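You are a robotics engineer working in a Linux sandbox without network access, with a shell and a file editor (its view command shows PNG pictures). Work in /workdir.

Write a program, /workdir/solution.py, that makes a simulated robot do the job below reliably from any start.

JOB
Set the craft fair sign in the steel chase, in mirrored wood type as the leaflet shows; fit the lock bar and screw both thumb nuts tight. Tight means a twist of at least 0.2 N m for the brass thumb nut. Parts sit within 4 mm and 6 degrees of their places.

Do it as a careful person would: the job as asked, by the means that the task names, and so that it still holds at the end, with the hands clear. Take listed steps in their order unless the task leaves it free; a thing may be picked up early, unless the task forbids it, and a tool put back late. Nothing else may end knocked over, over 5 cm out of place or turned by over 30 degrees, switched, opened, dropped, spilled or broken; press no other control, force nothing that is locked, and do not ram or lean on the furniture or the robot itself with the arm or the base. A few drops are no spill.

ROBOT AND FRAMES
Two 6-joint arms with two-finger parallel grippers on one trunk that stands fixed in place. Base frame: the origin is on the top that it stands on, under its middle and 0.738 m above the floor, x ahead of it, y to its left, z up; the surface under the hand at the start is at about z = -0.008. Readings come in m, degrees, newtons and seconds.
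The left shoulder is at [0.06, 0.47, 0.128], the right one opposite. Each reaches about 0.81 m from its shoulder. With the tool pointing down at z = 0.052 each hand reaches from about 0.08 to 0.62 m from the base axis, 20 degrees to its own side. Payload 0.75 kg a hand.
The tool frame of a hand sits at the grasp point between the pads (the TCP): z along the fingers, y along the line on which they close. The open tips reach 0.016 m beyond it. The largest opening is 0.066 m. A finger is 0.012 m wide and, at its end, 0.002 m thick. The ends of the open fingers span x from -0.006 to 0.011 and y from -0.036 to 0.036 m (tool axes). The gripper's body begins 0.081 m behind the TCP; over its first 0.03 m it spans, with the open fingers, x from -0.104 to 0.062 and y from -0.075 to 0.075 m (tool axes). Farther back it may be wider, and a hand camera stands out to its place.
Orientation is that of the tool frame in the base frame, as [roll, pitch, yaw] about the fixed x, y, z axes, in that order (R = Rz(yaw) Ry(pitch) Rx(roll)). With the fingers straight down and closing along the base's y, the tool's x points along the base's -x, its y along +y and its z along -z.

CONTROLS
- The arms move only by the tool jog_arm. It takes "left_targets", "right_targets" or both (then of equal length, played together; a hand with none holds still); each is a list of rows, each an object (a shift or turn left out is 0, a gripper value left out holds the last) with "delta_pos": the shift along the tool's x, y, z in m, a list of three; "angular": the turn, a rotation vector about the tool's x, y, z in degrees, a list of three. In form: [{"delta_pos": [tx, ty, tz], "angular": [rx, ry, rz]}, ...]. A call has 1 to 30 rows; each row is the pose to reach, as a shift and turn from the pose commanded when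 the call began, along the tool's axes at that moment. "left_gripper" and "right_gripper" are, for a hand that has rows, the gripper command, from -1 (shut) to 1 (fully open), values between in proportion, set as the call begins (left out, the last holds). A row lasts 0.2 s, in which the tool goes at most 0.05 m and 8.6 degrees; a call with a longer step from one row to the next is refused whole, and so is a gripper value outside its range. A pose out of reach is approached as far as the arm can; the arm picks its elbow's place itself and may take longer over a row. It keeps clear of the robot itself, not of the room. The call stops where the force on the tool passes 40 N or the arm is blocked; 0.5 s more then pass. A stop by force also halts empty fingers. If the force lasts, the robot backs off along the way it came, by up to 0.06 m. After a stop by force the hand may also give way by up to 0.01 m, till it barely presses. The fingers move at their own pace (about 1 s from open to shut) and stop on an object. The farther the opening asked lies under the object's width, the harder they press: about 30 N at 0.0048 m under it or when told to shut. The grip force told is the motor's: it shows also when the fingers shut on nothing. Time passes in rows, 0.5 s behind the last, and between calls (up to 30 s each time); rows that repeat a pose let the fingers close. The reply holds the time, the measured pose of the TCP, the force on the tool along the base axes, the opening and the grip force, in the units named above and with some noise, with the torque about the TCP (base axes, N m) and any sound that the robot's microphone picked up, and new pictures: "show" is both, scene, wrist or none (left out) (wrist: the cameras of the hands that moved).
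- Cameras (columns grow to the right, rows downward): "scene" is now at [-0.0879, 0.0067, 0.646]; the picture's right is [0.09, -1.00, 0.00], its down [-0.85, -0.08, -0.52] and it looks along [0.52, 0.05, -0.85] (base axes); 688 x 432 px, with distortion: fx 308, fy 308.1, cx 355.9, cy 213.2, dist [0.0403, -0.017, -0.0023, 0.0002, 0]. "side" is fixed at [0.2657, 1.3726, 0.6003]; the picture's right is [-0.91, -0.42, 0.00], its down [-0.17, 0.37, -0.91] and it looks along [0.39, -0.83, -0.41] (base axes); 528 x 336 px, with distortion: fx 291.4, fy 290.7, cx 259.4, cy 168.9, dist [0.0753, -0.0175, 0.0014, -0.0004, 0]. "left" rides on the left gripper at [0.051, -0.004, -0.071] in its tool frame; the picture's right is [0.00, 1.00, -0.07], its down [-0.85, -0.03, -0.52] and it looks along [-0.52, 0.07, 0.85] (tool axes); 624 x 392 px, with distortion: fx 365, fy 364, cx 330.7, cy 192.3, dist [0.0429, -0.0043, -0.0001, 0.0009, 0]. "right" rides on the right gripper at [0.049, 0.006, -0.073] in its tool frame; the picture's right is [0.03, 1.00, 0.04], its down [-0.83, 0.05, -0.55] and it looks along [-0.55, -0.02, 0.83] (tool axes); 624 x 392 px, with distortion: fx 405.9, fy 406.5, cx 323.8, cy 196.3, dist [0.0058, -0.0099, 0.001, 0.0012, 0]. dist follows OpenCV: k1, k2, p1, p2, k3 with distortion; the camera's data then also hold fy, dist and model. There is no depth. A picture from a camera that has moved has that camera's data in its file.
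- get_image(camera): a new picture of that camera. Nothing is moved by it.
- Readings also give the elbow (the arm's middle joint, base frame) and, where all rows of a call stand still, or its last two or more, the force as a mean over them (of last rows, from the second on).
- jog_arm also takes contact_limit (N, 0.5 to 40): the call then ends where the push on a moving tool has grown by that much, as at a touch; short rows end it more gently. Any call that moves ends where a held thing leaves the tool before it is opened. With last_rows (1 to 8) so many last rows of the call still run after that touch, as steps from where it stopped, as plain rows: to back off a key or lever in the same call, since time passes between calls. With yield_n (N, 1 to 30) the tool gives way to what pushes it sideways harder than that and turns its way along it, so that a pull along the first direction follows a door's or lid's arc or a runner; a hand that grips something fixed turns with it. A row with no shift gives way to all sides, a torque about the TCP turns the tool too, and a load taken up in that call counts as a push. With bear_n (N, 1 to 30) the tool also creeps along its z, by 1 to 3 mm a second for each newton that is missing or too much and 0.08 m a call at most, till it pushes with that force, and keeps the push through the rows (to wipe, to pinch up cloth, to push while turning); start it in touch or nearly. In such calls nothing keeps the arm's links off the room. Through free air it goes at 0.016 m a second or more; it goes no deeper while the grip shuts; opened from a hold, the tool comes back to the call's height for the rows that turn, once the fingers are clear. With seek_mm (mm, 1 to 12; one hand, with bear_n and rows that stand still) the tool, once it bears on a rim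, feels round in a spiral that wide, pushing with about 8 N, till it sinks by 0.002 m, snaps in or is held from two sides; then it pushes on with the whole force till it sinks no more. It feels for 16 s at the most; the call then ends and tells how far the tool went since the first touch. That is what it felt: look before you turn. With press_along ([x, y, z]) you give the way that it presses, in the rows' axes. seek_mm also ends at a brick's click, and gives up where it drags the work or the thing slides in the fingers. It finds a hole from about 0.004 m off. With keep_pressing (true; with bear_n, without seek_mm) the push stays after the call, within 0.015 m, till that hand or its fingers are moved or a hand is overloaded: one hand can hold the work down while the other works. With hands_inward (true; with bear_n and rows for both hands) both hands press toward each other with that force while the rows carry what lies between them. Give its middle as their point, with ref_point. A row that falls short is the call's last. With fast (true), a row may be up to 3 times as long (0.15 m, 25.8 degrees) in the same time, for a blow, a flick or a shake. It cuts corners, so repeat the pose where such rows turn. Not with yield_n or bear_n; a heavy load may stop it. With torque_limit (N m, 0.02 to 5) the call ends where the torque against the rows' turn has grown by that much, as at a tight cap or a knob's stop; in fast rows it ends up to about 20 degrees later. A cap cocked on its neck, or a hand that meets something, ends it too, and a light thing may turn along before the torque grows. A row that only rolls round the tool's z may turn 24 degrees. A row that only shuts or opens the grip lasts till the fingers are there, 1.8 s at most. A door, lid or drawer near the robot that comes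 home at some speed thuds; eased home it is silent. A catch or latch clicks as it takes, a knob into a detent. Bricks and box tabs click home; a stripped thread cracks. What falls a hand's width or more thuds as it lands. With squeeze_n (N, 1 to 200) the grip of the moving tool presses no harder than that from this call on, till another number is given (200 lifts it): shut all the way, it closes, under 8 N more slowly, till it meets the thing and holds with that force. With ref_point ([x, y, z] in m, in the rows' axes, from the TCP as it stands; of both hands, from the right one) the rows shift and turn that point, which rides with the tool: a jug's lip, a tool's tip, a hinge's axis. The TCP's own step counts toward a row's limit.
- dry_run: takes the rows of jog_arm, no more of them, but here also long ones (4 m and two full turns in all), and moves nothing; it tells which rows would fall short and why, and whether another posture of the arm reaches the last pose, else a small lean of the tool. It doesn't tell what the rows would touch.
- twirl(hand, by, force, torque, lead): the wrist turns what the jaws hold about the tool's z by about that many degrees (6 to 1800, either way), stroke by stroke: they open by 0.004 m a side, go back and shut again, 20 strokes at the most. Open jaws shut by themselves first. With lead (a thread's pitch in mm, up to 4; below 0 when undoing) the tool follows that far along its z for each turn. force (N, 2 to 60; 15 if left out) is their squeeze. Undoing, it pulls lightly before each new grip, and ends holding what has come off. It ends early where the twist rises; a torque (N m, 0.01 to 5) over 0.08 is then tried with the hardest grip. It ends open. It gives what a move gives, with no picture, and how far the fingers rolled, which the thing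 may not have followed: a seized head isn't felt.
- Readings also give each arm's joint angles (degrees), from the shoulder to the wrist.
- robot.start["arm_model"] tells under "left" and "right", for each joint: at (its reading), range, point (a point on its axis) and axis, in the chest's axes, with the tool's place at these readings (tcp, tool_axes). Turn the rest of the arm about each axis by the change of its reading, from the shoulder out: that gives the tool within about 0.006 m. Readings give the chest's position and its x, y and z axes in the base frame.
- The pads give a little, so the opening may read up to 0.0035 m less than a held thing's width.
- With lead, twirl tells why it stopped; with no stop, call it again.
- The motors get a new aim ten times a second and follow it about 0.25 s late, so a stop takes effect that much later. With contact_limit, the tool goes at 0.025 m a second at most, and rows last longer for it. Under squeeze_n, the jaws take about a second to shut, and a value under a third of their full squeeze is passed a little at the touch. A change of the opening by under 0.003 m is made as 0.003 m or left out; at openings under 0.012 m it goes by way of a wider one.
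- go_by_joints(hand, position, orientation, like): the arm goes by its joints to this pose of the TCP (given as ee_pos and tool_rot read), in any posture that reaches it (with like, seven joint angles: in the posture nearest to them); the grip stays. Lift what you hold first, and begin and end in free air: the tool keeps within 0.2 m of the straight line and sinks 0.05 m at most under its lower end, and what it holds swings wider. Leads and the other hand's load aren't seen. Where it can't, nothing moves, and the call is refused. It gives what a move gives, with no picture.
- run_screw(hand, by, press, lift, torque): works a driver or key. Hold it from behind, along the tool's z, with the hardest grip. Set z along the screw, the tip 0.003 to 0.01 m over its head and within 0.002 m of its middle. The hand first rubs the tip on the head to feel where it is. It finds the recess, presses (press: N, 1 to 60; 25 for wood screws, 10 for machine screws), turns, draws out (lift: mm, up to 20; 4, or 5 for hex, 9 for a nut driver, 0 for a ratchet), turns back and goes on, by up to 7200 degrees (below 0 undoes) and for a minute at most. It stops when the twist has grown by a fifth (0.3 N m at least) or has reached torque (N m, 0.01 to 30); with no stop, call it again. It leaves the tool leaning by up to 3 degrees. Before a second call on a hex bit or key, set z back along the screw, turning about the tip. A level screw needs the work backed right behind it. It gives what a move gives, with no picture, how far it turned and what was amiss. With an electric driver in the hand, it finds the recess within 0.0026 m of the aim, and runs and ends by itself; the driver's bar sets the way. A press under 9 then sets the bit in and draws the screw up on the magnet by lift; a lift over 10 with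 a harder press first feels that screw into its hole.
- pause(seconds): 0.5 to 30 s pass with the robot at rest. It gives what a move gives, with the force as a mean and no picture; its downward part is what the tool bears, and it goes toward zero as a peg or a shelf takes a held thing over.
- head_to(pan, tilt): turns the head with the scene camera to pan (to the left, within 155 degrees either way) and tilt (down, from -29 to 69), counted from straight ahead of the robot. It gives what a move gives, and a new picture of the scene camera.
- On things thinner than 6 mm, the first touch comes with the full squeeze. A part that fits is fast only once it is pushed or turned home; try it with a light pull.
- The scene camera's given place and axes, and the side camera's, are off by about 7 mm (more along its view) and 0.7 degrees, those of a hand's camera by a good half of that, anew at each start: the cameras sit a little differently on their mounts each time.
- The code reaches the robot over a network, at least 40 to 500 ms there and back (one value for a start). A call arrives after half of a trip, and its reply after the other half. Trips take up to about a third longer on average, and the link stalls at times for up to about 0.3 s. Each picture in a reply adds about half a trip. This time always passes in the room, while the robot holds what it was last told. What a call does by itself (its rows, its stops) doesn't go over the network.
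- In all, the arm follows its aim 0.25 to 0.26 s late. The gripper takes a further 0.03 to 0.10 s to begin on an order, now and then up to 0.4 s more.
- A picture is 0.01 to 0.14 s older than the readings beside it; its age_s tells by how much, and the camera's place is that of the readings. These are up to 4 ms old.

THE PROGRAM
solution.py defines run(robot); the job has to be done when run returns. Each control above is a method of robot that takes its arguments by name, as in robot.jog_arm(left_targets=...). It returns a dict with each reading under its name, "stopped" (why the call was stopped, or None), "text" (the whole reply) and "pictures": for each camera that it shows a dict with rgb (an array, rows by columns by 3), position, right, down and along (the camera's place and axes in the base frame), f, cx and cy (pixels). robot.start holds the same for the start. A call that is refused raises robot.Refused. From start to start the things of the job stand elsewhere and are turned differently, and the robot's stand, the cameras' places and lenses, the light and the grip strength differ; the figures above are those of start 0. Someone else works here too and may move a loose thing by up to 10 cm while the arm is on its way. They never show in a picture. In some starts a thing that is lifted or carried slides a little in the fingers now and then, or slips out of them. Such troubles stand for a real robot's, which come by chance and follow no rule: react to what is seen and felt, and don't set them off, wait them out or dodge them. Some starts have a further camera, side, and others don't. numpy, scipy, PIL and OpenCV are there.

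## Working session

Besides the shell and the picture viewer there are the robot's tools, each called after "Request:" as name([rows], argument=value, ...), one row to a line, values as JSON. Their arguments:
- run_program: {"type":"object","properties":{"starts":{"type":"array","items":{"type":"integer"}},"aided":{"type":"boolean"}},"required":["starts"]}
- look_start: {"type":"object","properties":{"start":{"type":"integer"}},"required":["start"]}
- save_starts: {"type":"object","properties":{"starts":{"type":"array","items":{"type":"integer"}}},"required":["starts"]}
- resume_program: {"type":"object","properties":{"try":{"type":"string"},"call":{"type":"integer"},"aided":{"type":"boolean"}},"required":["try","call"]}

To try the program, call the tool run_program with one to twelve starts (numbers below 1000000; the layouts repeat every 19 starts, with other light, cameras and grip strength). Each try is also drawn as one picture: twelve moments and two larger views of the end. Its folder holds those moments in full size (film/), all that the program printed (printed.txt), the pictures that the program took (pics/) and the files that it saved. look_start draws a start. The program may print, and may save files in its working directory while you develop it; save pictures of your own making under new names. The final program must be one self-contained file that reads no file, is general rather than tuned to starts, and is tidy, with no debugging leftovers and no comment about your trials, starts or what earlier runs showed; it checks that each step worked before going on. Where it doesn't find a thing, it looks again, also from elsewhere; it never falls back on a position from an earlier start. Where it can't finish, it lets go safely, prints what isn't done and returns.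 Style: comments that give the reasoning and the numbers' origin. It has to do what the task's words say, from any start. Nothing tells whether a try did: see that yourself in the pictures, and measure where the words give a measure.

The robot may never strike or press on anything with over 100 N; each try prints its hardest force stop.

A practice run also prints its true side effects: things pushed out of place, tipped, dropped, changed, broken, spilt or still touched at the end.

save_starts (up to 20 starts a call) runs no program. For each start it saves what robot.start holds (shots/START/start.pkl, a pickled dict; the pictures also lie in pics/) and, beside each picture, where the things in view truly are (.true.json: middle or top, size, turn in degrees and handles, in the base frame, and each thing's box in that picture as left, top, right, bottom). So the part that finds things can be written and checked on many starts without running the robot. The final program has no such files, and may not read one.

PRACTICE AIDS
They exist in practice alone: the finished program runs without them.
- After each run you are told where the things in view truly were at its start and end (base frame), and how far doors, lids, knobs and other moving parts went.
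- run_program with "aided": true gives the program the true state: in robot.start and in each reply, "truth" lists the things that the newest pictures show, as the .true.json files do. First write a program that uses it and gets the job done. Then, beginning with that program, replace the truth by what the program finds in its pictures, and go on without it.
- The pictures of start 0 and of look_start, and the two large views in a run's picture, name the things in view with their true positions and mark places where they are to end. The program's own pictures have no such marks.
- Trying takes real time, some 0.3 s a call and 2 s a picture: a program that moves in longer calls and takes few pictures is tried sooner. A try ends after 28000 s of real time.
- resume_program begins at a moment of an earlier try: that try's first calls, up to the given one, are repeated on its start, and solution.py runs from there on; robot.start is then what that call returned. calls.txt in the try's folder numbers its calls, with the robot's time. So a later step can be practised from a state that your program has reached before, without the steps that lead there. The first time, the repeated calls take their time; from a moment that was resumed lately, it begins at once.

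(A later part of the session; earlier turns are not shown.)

```bash
cd /workdir && cat src/00_header.py src/20_kinematics.py src/60_arm.py
```

```text
"""Sets the craft fair sign: ten blocks of wood type, the lock bar and two thumb nuts.

The arms' readings are off by millimetres and degrees, the line of type has 3 mm of play and the
bar 0.3 mm. So all is measured with the hands' cameras against the grid printed on the work board:
each picture tells where the hand truly is, and outlines fitted to the pictures tell where the
parts are, on the bench and in the fingers.

Lengths are in mm and poses are 4 x 4 matrices. Unless told otherwise they are in the board's
frame: origin in the middle of its top, x away from the robot, y to the left, z up.
"""

import contextlib
import copy
import functools
import itertools
from dataclasses import dataclass, replace

import cv2
import numpy as np
from scipy.ndimage import gaussian_filter1d
from scipy.spatial.transform import Rotation
# ------------------------------------------------------------------------------------------------
# The arms' build
# ------------------------------------------------------------------------------------------------

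# Link lengths as robot.start["arm_model"] gives them. Joints are counted from the shoulder out
# (waist, shoulder, elbow, forearm roll, wrist pitch, hand roll) and are in degrees.
UPPER_ARM = np.array([59.55, 0, 300])
FOREARM = 300
HAND = 199.7
# Inside the joints' ranges, and clear of the straight elbow and wrist, where the arm locks up.
JOINT_LOW = np.array([-165, -60, 30, -120, 20, -165])
JOINT_HIGH = np.array([165, 65, 165, 120, 119, 165])


class Linkage:
    """The ideal arm in the robot's base frame. Side is 1 for the left arm, -1 for the right."""

    def __init__(self, side):
        self.sense = -side
        self.shoulder = np.array([60, 470 * side, 128.0])

    def chain(self, joints):
        """The tool's pose, and each joint's axis and a point on it."""
        roll = self.sense * Z
        links = zip(joints, (roll, Y, Y, roll, Y, roll), (0 * Z, UPPER_ARM, FOREARM * Z, 0 * Z, 0 * Z, HAND * Z))
        rotation, place, axes, pivots = np.eye(3), self.shoulder, [], []
        for joint, axis, link in links:
            axes.append(rotation @ axis)
            pivots.append(place)
            rotation = rotation @ spin(axis * joint * DEGREE)
            place = place + rotation @ link
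        return frame(rotation, place), np.array(axes), np.array(pivots)

    def tool(self, joints):
        return self.chain(joints)[0]

    def joints(self, tool):
        """The joints for a pose, elbow up. A pose out of reach gives a straight elbow."""
        wrist = tool[:3, 3] - HAND * tool[:3, 2] - self.shoulder
        upper, crank = norm(UPPER_ARM), np.arctan2(UPPER_ARM[0], UPPER_ARM[2])
        bend = np.arccos(np.clip((wrist @ wrist - upper**2 - FOREARM**2) / (2 * upper * FOREARM), -1, 1))
        lean = np.arctan2(norm(wrist[:2]), wrist[2])
        lean -= np.arctan2(FOREARM * np.sin(bend), upper + FOREARM * np.cos(bend))
        waist = np.arctan2(wrist[1], wrist[0])
        rest = (spin(Z * waist) @ spin(Y * (lean + bend))).T @ tool[:3, :3]
        return np.degrees([
            self.sense * waist, lean - crank, bend + crank,
            self.sense * np.arctan2(rest[1, 2], rest[0, 2]),
            np.arccos(np.clip(rest[2, 2], -1, 1)),
            self.sense * np.arctan2(rest[2, 1], -rest[2, 0])])

    def loads(self, joints):
        """The torque of the arm's weight on each joint in N m, with some 8 N for each link."""
        tool, axes, pivots = self.chain(joints)
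        ends = np.vstack([pivots[1:4], tool[:3, 3]])
        levers = (ends[1:] + ends[:-1])[:, None] / 2 - pivots
        carried = np.arange(6) <= np.array([[1], [2], [4]])
        return ((np.cross(levers, -0.008 * Z) * axes).sum(axis=2) * carried).sum(axis=0)

    @staticmethod
    def friction(joints):
        """How far each joint sags from its command, and how far it trails it when it moves.

        Both are read minus commanded angles, fitted to the level reach of the two links in m.
        """
        upper = (spin(Y * joints[1] * DEGREE) @ UPPER_ARM)[0] / 1000
        fore = FOREARM / 1000 * np.sin((joints[1] + joints[2]) * DEGREE)
        sag = np.array([0, 2.8 * upper + 2.1 * fore, 1.4 * fore, 0, 0, 0])
        trail = np.array([0.18, 0.2 + 1.9 * abs(upper + fore / 2), 0.43, 0.17, 0.25, 0.17])
        return sag, trail


def joint_room(joints):
    """How many degrees are left to the nearest limit; negative beyond it."""
    return min((joints - JOINT_LOW).min(), (JOINT_HIGH - joints).min())
# ------------------------------------------------------------------------------------------------
# Moving the arms
# ------------------------------------------------------------------------------------------------

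FULL_OPENING = 66
FINGERTIP = np.array([PAD_MIDDLE, 0, TIP])
TOOL_DOWN = turn(Y, 180)


class Stuck(Exception):
    """The job can't go on; the message tells what isn't done."""


class Rig:
    """The robot and its newest readings. Its moves are for one arm or for both together."""

    def __init__(self, robot):
        self.robot, self.reply = robot, robot.start
        self.arms = [Arm(self, "left", 1), Arm(self, "right", -1)]

    def call(self, control, **arguments):
        self.reply = getattr(self.robot, control)(**arguments)
        return self.reply

    def jog(self, commands, opening=None, **options):
        """Plays each arm's commanded poses; False if the robot stopped short."""
        count = max(map(len, commands.values()))
        for first in range(0, count, 30):
            arguments = {}
            for arm, poses in commands.items():
                poses = (poses + count * poses[-1:])[first:min(first + 30, count)]
                steps = [gap(np.eye(4), inverse(arm.command) @ pose) for pose in poses]
                arguments[f"{arm.name}_targets"] = [
                    {"delta_pos": (step[:3] / 1000).tolist(), "angular": (step[3:] / DEGREE).tolist()}
                    for step in steps]
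                if opening is not None:
                    arguments[f"{arm.name}_gripper"] = float(2 * opening / FULL_OPENING - 1)
                arm.command = poses[-1]
            reply = self.call("jog_arm", **arguments, **options)
            if reply["stopped"] or "out of reach" in reply["text"]:
                for arm in self.arms if reply["stopped"] else commands:
                    arm.lose_command()
                return False
        return True

    def grip(self, arms, opening):
        """Sets the fingers and waits for them: at times they begin only when the call is over."""
        for _ in range(4):
            self.jog({arm: 2 * arm.at_rest() for arm in arms}, opening)
            if all(abs(arm.opening - opening) < 3 if opening else arm.squeezes for arm in arms):
                break

    def glide(self, routes, pace=6, **options):
        """Moves each hand along straight lines through its true poses, at about so many mm a row."""
        routes = {arm: [arm.reading, *map(arm.locator.reading_for, poses)] for arm, poses in routes.items()}
        paths = {arm: [] for arm in routes}
        for legs in zip(*map(itertools.pairwise, routes.values())):
            shares = eased(3 + max(max(np.multiply(apart(*leg), (1, 3))) for leg in legs) / pace)
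            for arm, (start, end) in zip(routes, legs):
                paths[arm] += [arm.linkage.joints(nudge(start, share * gap(start, end))) for share in shares]
        return self.jog({arm: arm.commands(path) for arm, path in paths.items()}, **options)

    def settle(self, targets, level, over=1.2, under=1.2):
        """Brings the fingertips to within so many mm beside, over and under their places at the targets."""
        for _ in range(5):
            goals = {arm: arm.correction(target, level, over, under) for arm, target in targets.items()}
            commands = {arm: arm.commands([arm.joints_for(goal)]) for arm, goal in goals.items() if goal is not None}
            if not commands or not self.jog(commands):
                break


def eased(count):
    """Shares of a way for so many rows, with a soft start and end."""
    time = np.arange(1, int(count) + 1) / int(count)
    return time**2 * (3 - 2 * time)


class Arm:
    """Moves a hand to true poses. Rows count from the commanded pose, so that is kept track of."""

    def __init__(self, rig, name, side):
        self.rig, self.name, self.side = rig, name, side
        self.linkage = Linkage(side)
        self.locator = Locator(self.linkage)
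        self.command, self.in_step = self.reading, False

    @property
    def reading(self):
        axes = Rotation.from_euler("xyz", self.rig.reply[f"{self.name}_tool_rot"], degrees=True).as_matrix()
        return frame(axes, 1000 * np.array(self.rig.reply[f"{self.name}_ee_pos"]))

    @property
    def joints(self):
        return self.linkage.joints(self.reading)

    @property
    def pose(self):
        return self.locator.true_pose(self.reading)

    @property
    def opening(self):
        return 1000 * self.rig.reply[f"{self.name}_width"]

    @property
    def squeezes(self):
        # The full grip is about 30 N.
        return self.rig.reply[f"{self.name}_grasp_force"] > 18

    def joints_for(self, pose):
        return self.linkage.joints(self.locator.reading_for(pose))

    def rough_joints(self, pose):
        """Good to some degrees, which the joint limits allow for, and quick enough for planning."""
        return self.linkage.joints(inverse(self.locator.base) @ pose)

    def stretch(self, points):
        return norm((points - carry(self.locator.base, self.linkage.shoulder))[..., :2], axis=-1)

    def lose_command(self):
        """After a stop both arms are commanded to where they are; after a row out of reach, roughly so."""
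        self.command, self.in_step = self.reading, False

    def regain_command(self):
        """A move by joints sets the command outright. It needs free air."""
        if not self.in_step:
            turned = Rotation.from_matrix(self.command[:3, :3]).as_euler("xyz", degrees=True)
            with contextlib.suppress(self.rig.robot.Refused):
                self.rig.call("go_by_joints", hand=self.name, position=(self.command[:3, 3] / 1000).tolist(),
                              orientation=turned.tolist(), like=np.insert(self.joints, 2, 0).tolist())
                self.in_step = True

    def commands(self, path):
        """The commanded poses that take the joints along a path, ahead of it by sag and friction."""
        at, poses = self.joints, [self.command]
        aim = at - self.linkage.friction(at)[0]
        for goal in path:
            sag, trail = self.linkage.friction(goal)
            way = np.sign(goal - at) * (abs(goal - at) > 0.05)
            lead = goal - sag + way * trail
            if len(path) == 1:
                # A correction: a joint that stuck short needs its command moved on in any case.
                lead = way * np.maximum(way * lead, way * (self.linkage.joints(self.command) + goal - at))
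            aim, at = np.where(way, lead, aim), np.where(way, goal, at)
            last, step = poses[-1], gap(poses[-1], self.linkage.tool(aim))
            rows = int(max(norm(step[:3]) / 48, norm(step[3:]) / DEGREE / 8.3)) + 1
            poses += [nudge(last, step * (row + 1) / rows) for row in range(rows)]
        return poses[1:]

    def at_rest(self):
        """The command that just bears the arm's weight. A joint left straining at its friction creeps."""
        return self.commands([self.joints])

    def swing(self, goal, outward=0, upward=0):
        """The joints' path to a goal, even in reach and height but for a bulge of so many mm."""
        start, shoulder = self.joints, self.linkage.shoulder
        ends = np.array([self.linkage.tool(joints)[:3, 3] - shoulder for joints in (start, goal)])
        length = norm(ends[1] - ends[0]) + 2 * (outward + upward)
        path = []
        for share in eased(4 + max(length / 22, abs(goal - start).max() / 5, (ends[0] - ends[1])[2] / 12)):
            pose, bulge = self.linkage.tool(start + share * (goal - start)), np.sin(np.pi * share)
            reach = np.interp(share, (0, 1), norm(ends[:, :2], axis=1)) + bulge * outward
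            height = np.interp(share, (0, 1), ends[:, 2]) + bulge * upward
            pose[:3, 3] = shoulder + reach * unit((pose[:3, 3] - shoulder) * (1, 1, 0)) + height * Z
            path.append(self.linkage.joints(pose))
        return path

    def correction(self, target, level, over, under):
        """The pose to aim at so that the fingertips get to their place; None if they are there.

        The joints stick and slip by a fifth of a degree, which is 2 mm from the shoulder but a
        third of that from the wrist. So the wrist takes up what is left.
        """
        pose = self.pose
        tip, wrist = carry(pose, FINGERTIP), carry(pose, -HAND * Z)
        error = carry(target, FINGERTIP) - tip
        if not -over < error[2] < under:
            return target
        target, error = moved(target, -error[2] * Z), error * (1, 1, 0)
        twist = gap(pose, target)[3:] @ pose[:3, 2] / DEGREE
        if norm(error) < level and abs(twist) < 1:
            return None
        if norm(error) > 3.5:
            return target
        return aligned(pose @ shift(0, 0, -HAND), tip - wrist, tip + error - wrist) @ shift(0, 0, HAND) @ turn(Z, twist)

    def follow(self, path, **options):
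        return self.rig.jog({self: self.commands(path)}, **options)

    def glide(self, *targets, **options):
        return self.rig.glide({self: targets}, **options)

    def picture(self):
        self.rig.jog({self: self.at_rest()}, show="wrist")
        return View(self.rig.reply["pictures"][self.name], self.reading, self.opening, self.locator.balance)

    def look(self):
        view = self.picture()
        self.locator.locate(view)
        return view
```

```bash
cd /workdir && cat src/75_type.py src/80_bar.py
```

```text
# ------------------------------------------------------------------------------------------------
# Setting the type
# ------------------------------------------------------------------------------------------------

# A block is taken by its ends, with the fingertips this high up it: in the chase they are then
# 3.4 mm above the rail.
SETTING_GRIP = 13
# A hand stops up to 2 mm off its aim. So a block comes down this far from the rail and from its
# neighbour, and is then pushed as far beyond them; the arm gives by a mm for each newton.
PLAY = 3.5


def setting_move(bench, arms, block, index):
    """The best way to take a block straight to its place in the line, if there is one."""
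    if block.lean > 8:
        return None
    moves = []
    for arm, flip, tilt, way in itertools.product(arms, (1, -1), SMALL_TILTS, block.shape.ways):
        tool = tool_at(block.point((SETTING_GRIP + abs(tilt) / 20) * Z), flip * block.pose[:3, 1], tilt)
        moves.append(Move(arm, block, tool, block.scale * BLOCK_LENGTH, bench.place(index) @ turn(Z, way), bench.chase))
    if bench.block_in(index) is block:
        moves = [move for move in moves if apart(block.pose, move.target)[1] < 90]
    # With the camera over the free end of the line, the block shows better.
    moves.sort(key=lambda move: move.cost + (move.there()[:3, 0] @ bench.chase.pose[:3, 1] > 0))
    line = bench.line
    return next((move for move in moves
                 if move.possible(bench, move.tool, line) and move.possible(bench, move.there(), line)), None)


def over_place(bench, move, *offset):
    """The tool's pose for the block at an offset in the chase's axes, the fingers clear of the rail."""
    tips = carry(move.there(), hand_points(round(move.width))[0])[:, 2].min()
    return move.there(bench.chase.pose[:3, :3] @ offset + max(0, bench.scale * RAIL_TOP + 1.5 - tips - offset[2]) * Z)


def lower_block(shop, move, index):
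    """Lowers the held block into the chase; False if it comes down on something."""
    arm, bench = move.arm, shop.bench
    pose = functools.partial(over_place, bench, move)
    neighbour = bench.block_in(index - 1) if index else None
    along = -PLAY + (min(0, bench.off_place(neighbour, index - 1)[1]) if neighbour else 0)
    arm.glide(pose(-PLAY, along, BLOCK_TOP + 5))
    shop.rig.settle({arm: pose(-PLAY, along, BLOCK_TOP + 5)}, 1.2, 3, 3)
    if index == len(LINE) - 1:
        # The last gap has under 3 mm of play. Still above the end block, the block presses the
        # line together, and then slides down along its neighbour. An arm gives way round its
        # shoulder: the left one would drag the line 2 mm off the rail, so it aims that much nearer.
        height = RAIL_TOP - PLATE_TOP + 3.5
        arm.glide(pose(-PLAY, along, height), pose(2 * (arm.side > 0) - PLAY, PLAY, height), pace=2.5)
        along = 0.5
    arm.glide(pose(-PLAY, along, 2), pace=3)
    note('  low', move.error @ bench.chase.pose[:3, :3])  #DEV
    if gap(pose(-PLAY, along, 2), arm.pose)[2] > 3.5:
        bench.misses.append(move.there())
        return False
    return move.holds


def push_home(shop, move, index):
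    """Slides the held block against its neighbour, then against the rail, and sets it down."""
    pose = functools.partial(over_place, shop.bench, move)
    # Pressed together, the line creeps off the rail, so that is done only to close a gap.
    along = 1 if index < len(LINE) - 1 else -1.3
    closing = [pose(-1, PLAY, 1.5)] if along > 0 and move.error @ move.chase.pose[:3, 1] < -2 else []
    move.arm.glide(*closing, pose(PLAY, along, 1.5), pose(PLAY, along, -0.5), pace=2.5)
    note('  home', move.error @ shop.bench.chase.pose[:3, :3], shop.rig.reply[move.arm.name + '_ft_force'])  #DEV


def snug(bench, index):
    """Whether a place has its block, with no corner in the way of the bar, which has 1.3 mm to spare."""
    block = bench.block_in(index)
    if not block:
        return False
    toward_rail, along, _, degrees = bench.off_place(block, index)
    return abs(toward_rail) + block.shape.width / 2 * degrees * DEGREE < 1.1 and along > -3.5 and degrees < 3


def in_the_way(bench, block, index):
    """What lies where a block has to come down, if anything does."""
    landing = replace(block, pose=moved(bench.place(index), bench.chase.pose[:3, :3] @ (-PLAY, -PLAY, 0)))
    others = (part for part in bench.parts if part not in (bench.chase, block, *bench.line[:index]))
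    return next((part for part in others if part.distance(landing.body(6)).min() < 1), None)


def check_place(shop, index, views):
    """Measures the block in a place of the line. If the views don't show it there, it gets a look of its own."""
    bench = shop.bench
    if not bench.note_in_line(index, views) and (view := look_at_place(shop, index)):
        if not bench.note_in_line(index, [view]) and (block := bench.block_in(index)):
            bench.recheck(block, view)


def look_at_place(shop, index):
    arm = shop.look_at(shop.bench.chase.point(slot(index) + BLOCK_TOP * Z), 190)
    return arm and arm.look()


def set_block(shop, index):
    """Takes the next step toward having a place of the line filled."""
    bench = shop.bench
    shape, place = BLOCKS[LINE[index]], bench.place(index)[:3, 3]

    def loose(_views=()):
        line = bench.line
        return [block for block in bench.of(shape) if block not in line]

    block = standing = bench.block_in(index)
    if not standing:
        # Of two like letters, a dropped one has to be found first: it may lie in the way.
        shop.search(lambda views: len(bench.of(shape)) >= LINE.count(shape.sign) and loose(), shop.last_spot)
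        if not loose():
            raise Stuck(f"the {shape.name} was not found")
        block = min(loose(), key=lambda block: norm(block.middle - place))
        if obstacle := in_the_way(bench, block, index):
            note('IN THE WAY', obstacle.shape.name)  #DEV
            obstacle = look_closer(shop, obstacle)
            move = obstacle and approach(shop, obstacle, lambda: staging_move(shop, obstacle, place, lambda *_: True))
            if move:
                stage(shop, move)
            return
    block = look_closer(shop, block)
    move = block and fetch(shop, block, place, lambda on, part: setting_move(on, shop.arms, part, index))
    if move and (bench.block_in(index) is block or bring(shop, move) and lower_block(shop, move, index)):
        push_home(shop, move, index)
        view = release(shop, move)
        for near, neighbour in enumerate(bench.line):
            if near == index or index - 2 <= near < index and neighbour and readings(neighbour, [view]):
                check_place(shop, near, [view])
        note('  off', index, *[bench.off_place(b, k) for k, b in enumerate(bench.line) if b and index - 2 <= k <= index])  #DEV


def inspect_line(shop):
    """Measures the chase and each block of the line once more; later work may have pushed them."""
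    bench = shop.bench
    views = list(filter(None, [look_at_place(shop, index) for index in (1, 4, 8)]))
    bench.refind_chase(views)
    for index in range(len(LINE)):
        check_place(shop, index, views)
    note('inspected', *[b and bench.off_place(b, k) for k, b in enumerate(bench.line)])  #DEV


def set_line(shop):
    """Fills the places in turn and looks the line over. A block that lies face down takes some five steps."""
    inspected, steps = False, []
    while True:
        index = next((index for index in range(len(LINE)) if not snug(shop.bench, index)), None)
        if index is not None:
            steps.append(index)
            if steps.count(index) > 12:
                raise Stuck(f"the {BLOCKS[LINE[index]].name} would not go into its place")
            set_block(shop, index)
            put_away(shop)
        elif inspected:
            return
        else:
            inspect_line(shop)
        inspected = index is None
# ------------------------------------------------------------------------------------------------
# Fitting the lock bar
# ------------------------------------------------------------------------------------------------

# Each hand takes the bar at one hole, so that its camera sees that hole and the chase round its
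# stud. The fingertips are this high up the bar.
BAR_GRIP = 4
# Between the bar and the end blocks there is no room for a finger. So the bar is let go this high
# over the plate, with the studs right through it, and slides down the rest of the way.
BAR_DROP = RAIL_TOP - PLATE_TOP - BAR_GRIP + 2.5


def bar_seat(bench):
    return Part(BAR, bench.in_chase((STUD_X, 0, PLATE_TOP)), bench.scale)


def bar_end(bar, arm):
    """The bar with its origin at the hole on an arm's side, and y pointing out along it."""
    ends = (bar.pose @ turn(Z, way) @ shift(0, bar.scale * STUD_Y, 0) for way in (0, 180))
    return Part(BAR_END, max(ends, key=lambda end: arm.side * end[1, 3]), bar.scale)


def end_move(bench, arm, end):
    """The best way for a hand to take its end of the bar to its stud, if there is one."""
    seat = bar_end(bar_seat(bench), arm)
    tools = (tool_at(end.point((BAR_GRIP + abs(tilt) / 20) * Z), -end.pose[:3, 0], tilt) for tilt in SMALL_TILTS)
    moves = [Move(arm, end, tool, end.scale * 2 * BAR_HALF[0], seat.pose, bench.chase) for tool in tools]
    moves = [move for move in moves if move.possible(bench, move.tool, bench.of(BAR))
             and move.possible(bench, move.there((BAR_DROP + 1) * Z), bench.of(BAR))]
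    return min(moves, key=lambda move: move.cost, default=None)


def bar_moves(bench, arms, bar):
    """A move for each hand, if the bar lies flat and about along the chase, and both can get at it."""
    if bar.lean > 8 or abs(bar.pose[:3, 1] @ bench.chase.pose[:3, 1]) < np.cos(25 * DEGREE):
        return None
    moves = [end_move(bench, arm, bar_end(bar, arm)) for arm in arms]
    return moves if all(moves) else None


def bar_fitted(bench):
    return any(norm(bar.middle - bar_seat(bench).middle) < 2 for bar in bench.of(BAR))


def approach_bar(shop, moves):
    """Brings both hands over the bar and gives their moves from a close look; None if it is gone."""
    # From their parking places the hands can't cross.
    for arm in shop.arms:
        shop.park(arm)
    for move in moves:
        shop.move(move.arm, move.viewpoint(shop.bench), FULL_OPENING)
    closer = []
    for move in moves:
        view = move.arm.look()
        end = seen_again(move.part, view)
        note('  end', end and six(gap(move.part.pose, end.pose)), end and end.support)  #DEV
        closer.append(end and end_move(shop.bench, move.arm, levelled(end, view)))
    return closer if all(closer) else None


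def thread_bar(shop, moves):
    """Carries the gripped bar over the studs and lowers it onto them; False if that fails."""
    rig, rise = shop.rig, shop.bench.scale * (STUD_TOP - PLATE_TOP)
    if not (rig.glide({move.arm: [above(move.tool), move.there((rise + 20) * Z)] for move in moves})
            and all(check_grip(shop, move) for move in moves) and slip_on(shop, moves, rise, 5)):
        return False
    rig.glide({move.arm: [move.there(BAR_DROP * Z)] for move in moves}, 2)
    note('  down', *[m.error for m in moves])  #DEV
    return all(move.error[2] < BAR_DROP + 4 for move in moves)


def press_end(shop, arm):
    """Presses the bar down 22 mm inside a stud; True if it is there and lies on the plate.

    A picture tells by the colour whether it is there, and the shut fingers feel its height.
    """
    end = bar_end(bar_seat(shop.bench), arm)
    tool = tool_at(end.point((-2, -22, BAR_TOP)), -end.pose[:3, 0], 0)
    shop.travel(arm, above(tool), FULL_OPENING)
    view = arm.look()
    top, across = end.point(lattice((-7, -20, BAR_TOP), (7, 12, BAR_TOP), 3)), shop.bench.chase.pose[:3, 0]
    wood, steel = (np.median(view.at(view.tint, points)[:, 1]) for points in (top, top + 24 * across))
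    note('  bar colour', float(wood), float(steel), view.shows(top).mean())  #DEV
    # Even in glare, blue over red is lower on the bar than on the end block beside it by some 0.6.
    if wood > steel - 0.2:
        return False
    shop.rig.grip([arm], 0)
    # In stages, so as not to lean on a bar that lies on top of the studs.
    for aim in (15, 6, -3):
        arm.glide(moved(tool, aim * Z), pace=3)
        if (height := gap(tool, arm.pose)[2]) > aim + 6:
            break
    note('  bar felt', aim, height, six(gap(tool, arm.pose))[:2])  #DEV
    arm.glide(above(tool))
    shop.rig.grip([arm], FULL_OPENING)
    return height < 3


def seat_bar(shop):
    """Takes the bar in as fitted if both its ends are found down on the studs; True if they are."""
    bench = shop.bench
    if all(press_end(shop, arm) for arm in shop.arms):
        bench.parts = [part for part in bench.parts if part.shape is not BAR] + [bar_seat(bench)]
    return bar_fitted(bench)


def fit_bar(shop):
    """Takes the next step toward having the bar on the studs."""
    bench = shop.bench
    if not bench.of(BAR):
        bench.parts += filter(None, [shop.search(lambda views: find_bar(views, bench.scale), shop.last_spot)])
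    bar = best(bench.of(BAR))
    # After a try that seemed to fail it may be on the studs after all.
    if (not bar or norm((bar.middle - bar_seat(bench).middle)[:2]) < 15) and seat_bar(shop):
        return
    if not bar:
        raise Stuck("the lock bar was not found")

    def both_hands(on, part):
        return bar_moves(on, shop.arms, part)

    if not (moves := both_hands(bench, bar)):
        if move := approach(shop, bar, lambda: staging_move(shop, bar, bar_seat(bench).middle, both_hands)):
            stage(shop, move)
        return
    moves = approach_bar(shop, moves)
    bench.strike(bar)
    if moves and take(shop, *moves) and thread_bar(shop, moves):
        let_go(shop, *moves)
        seat_bar(shop)
```

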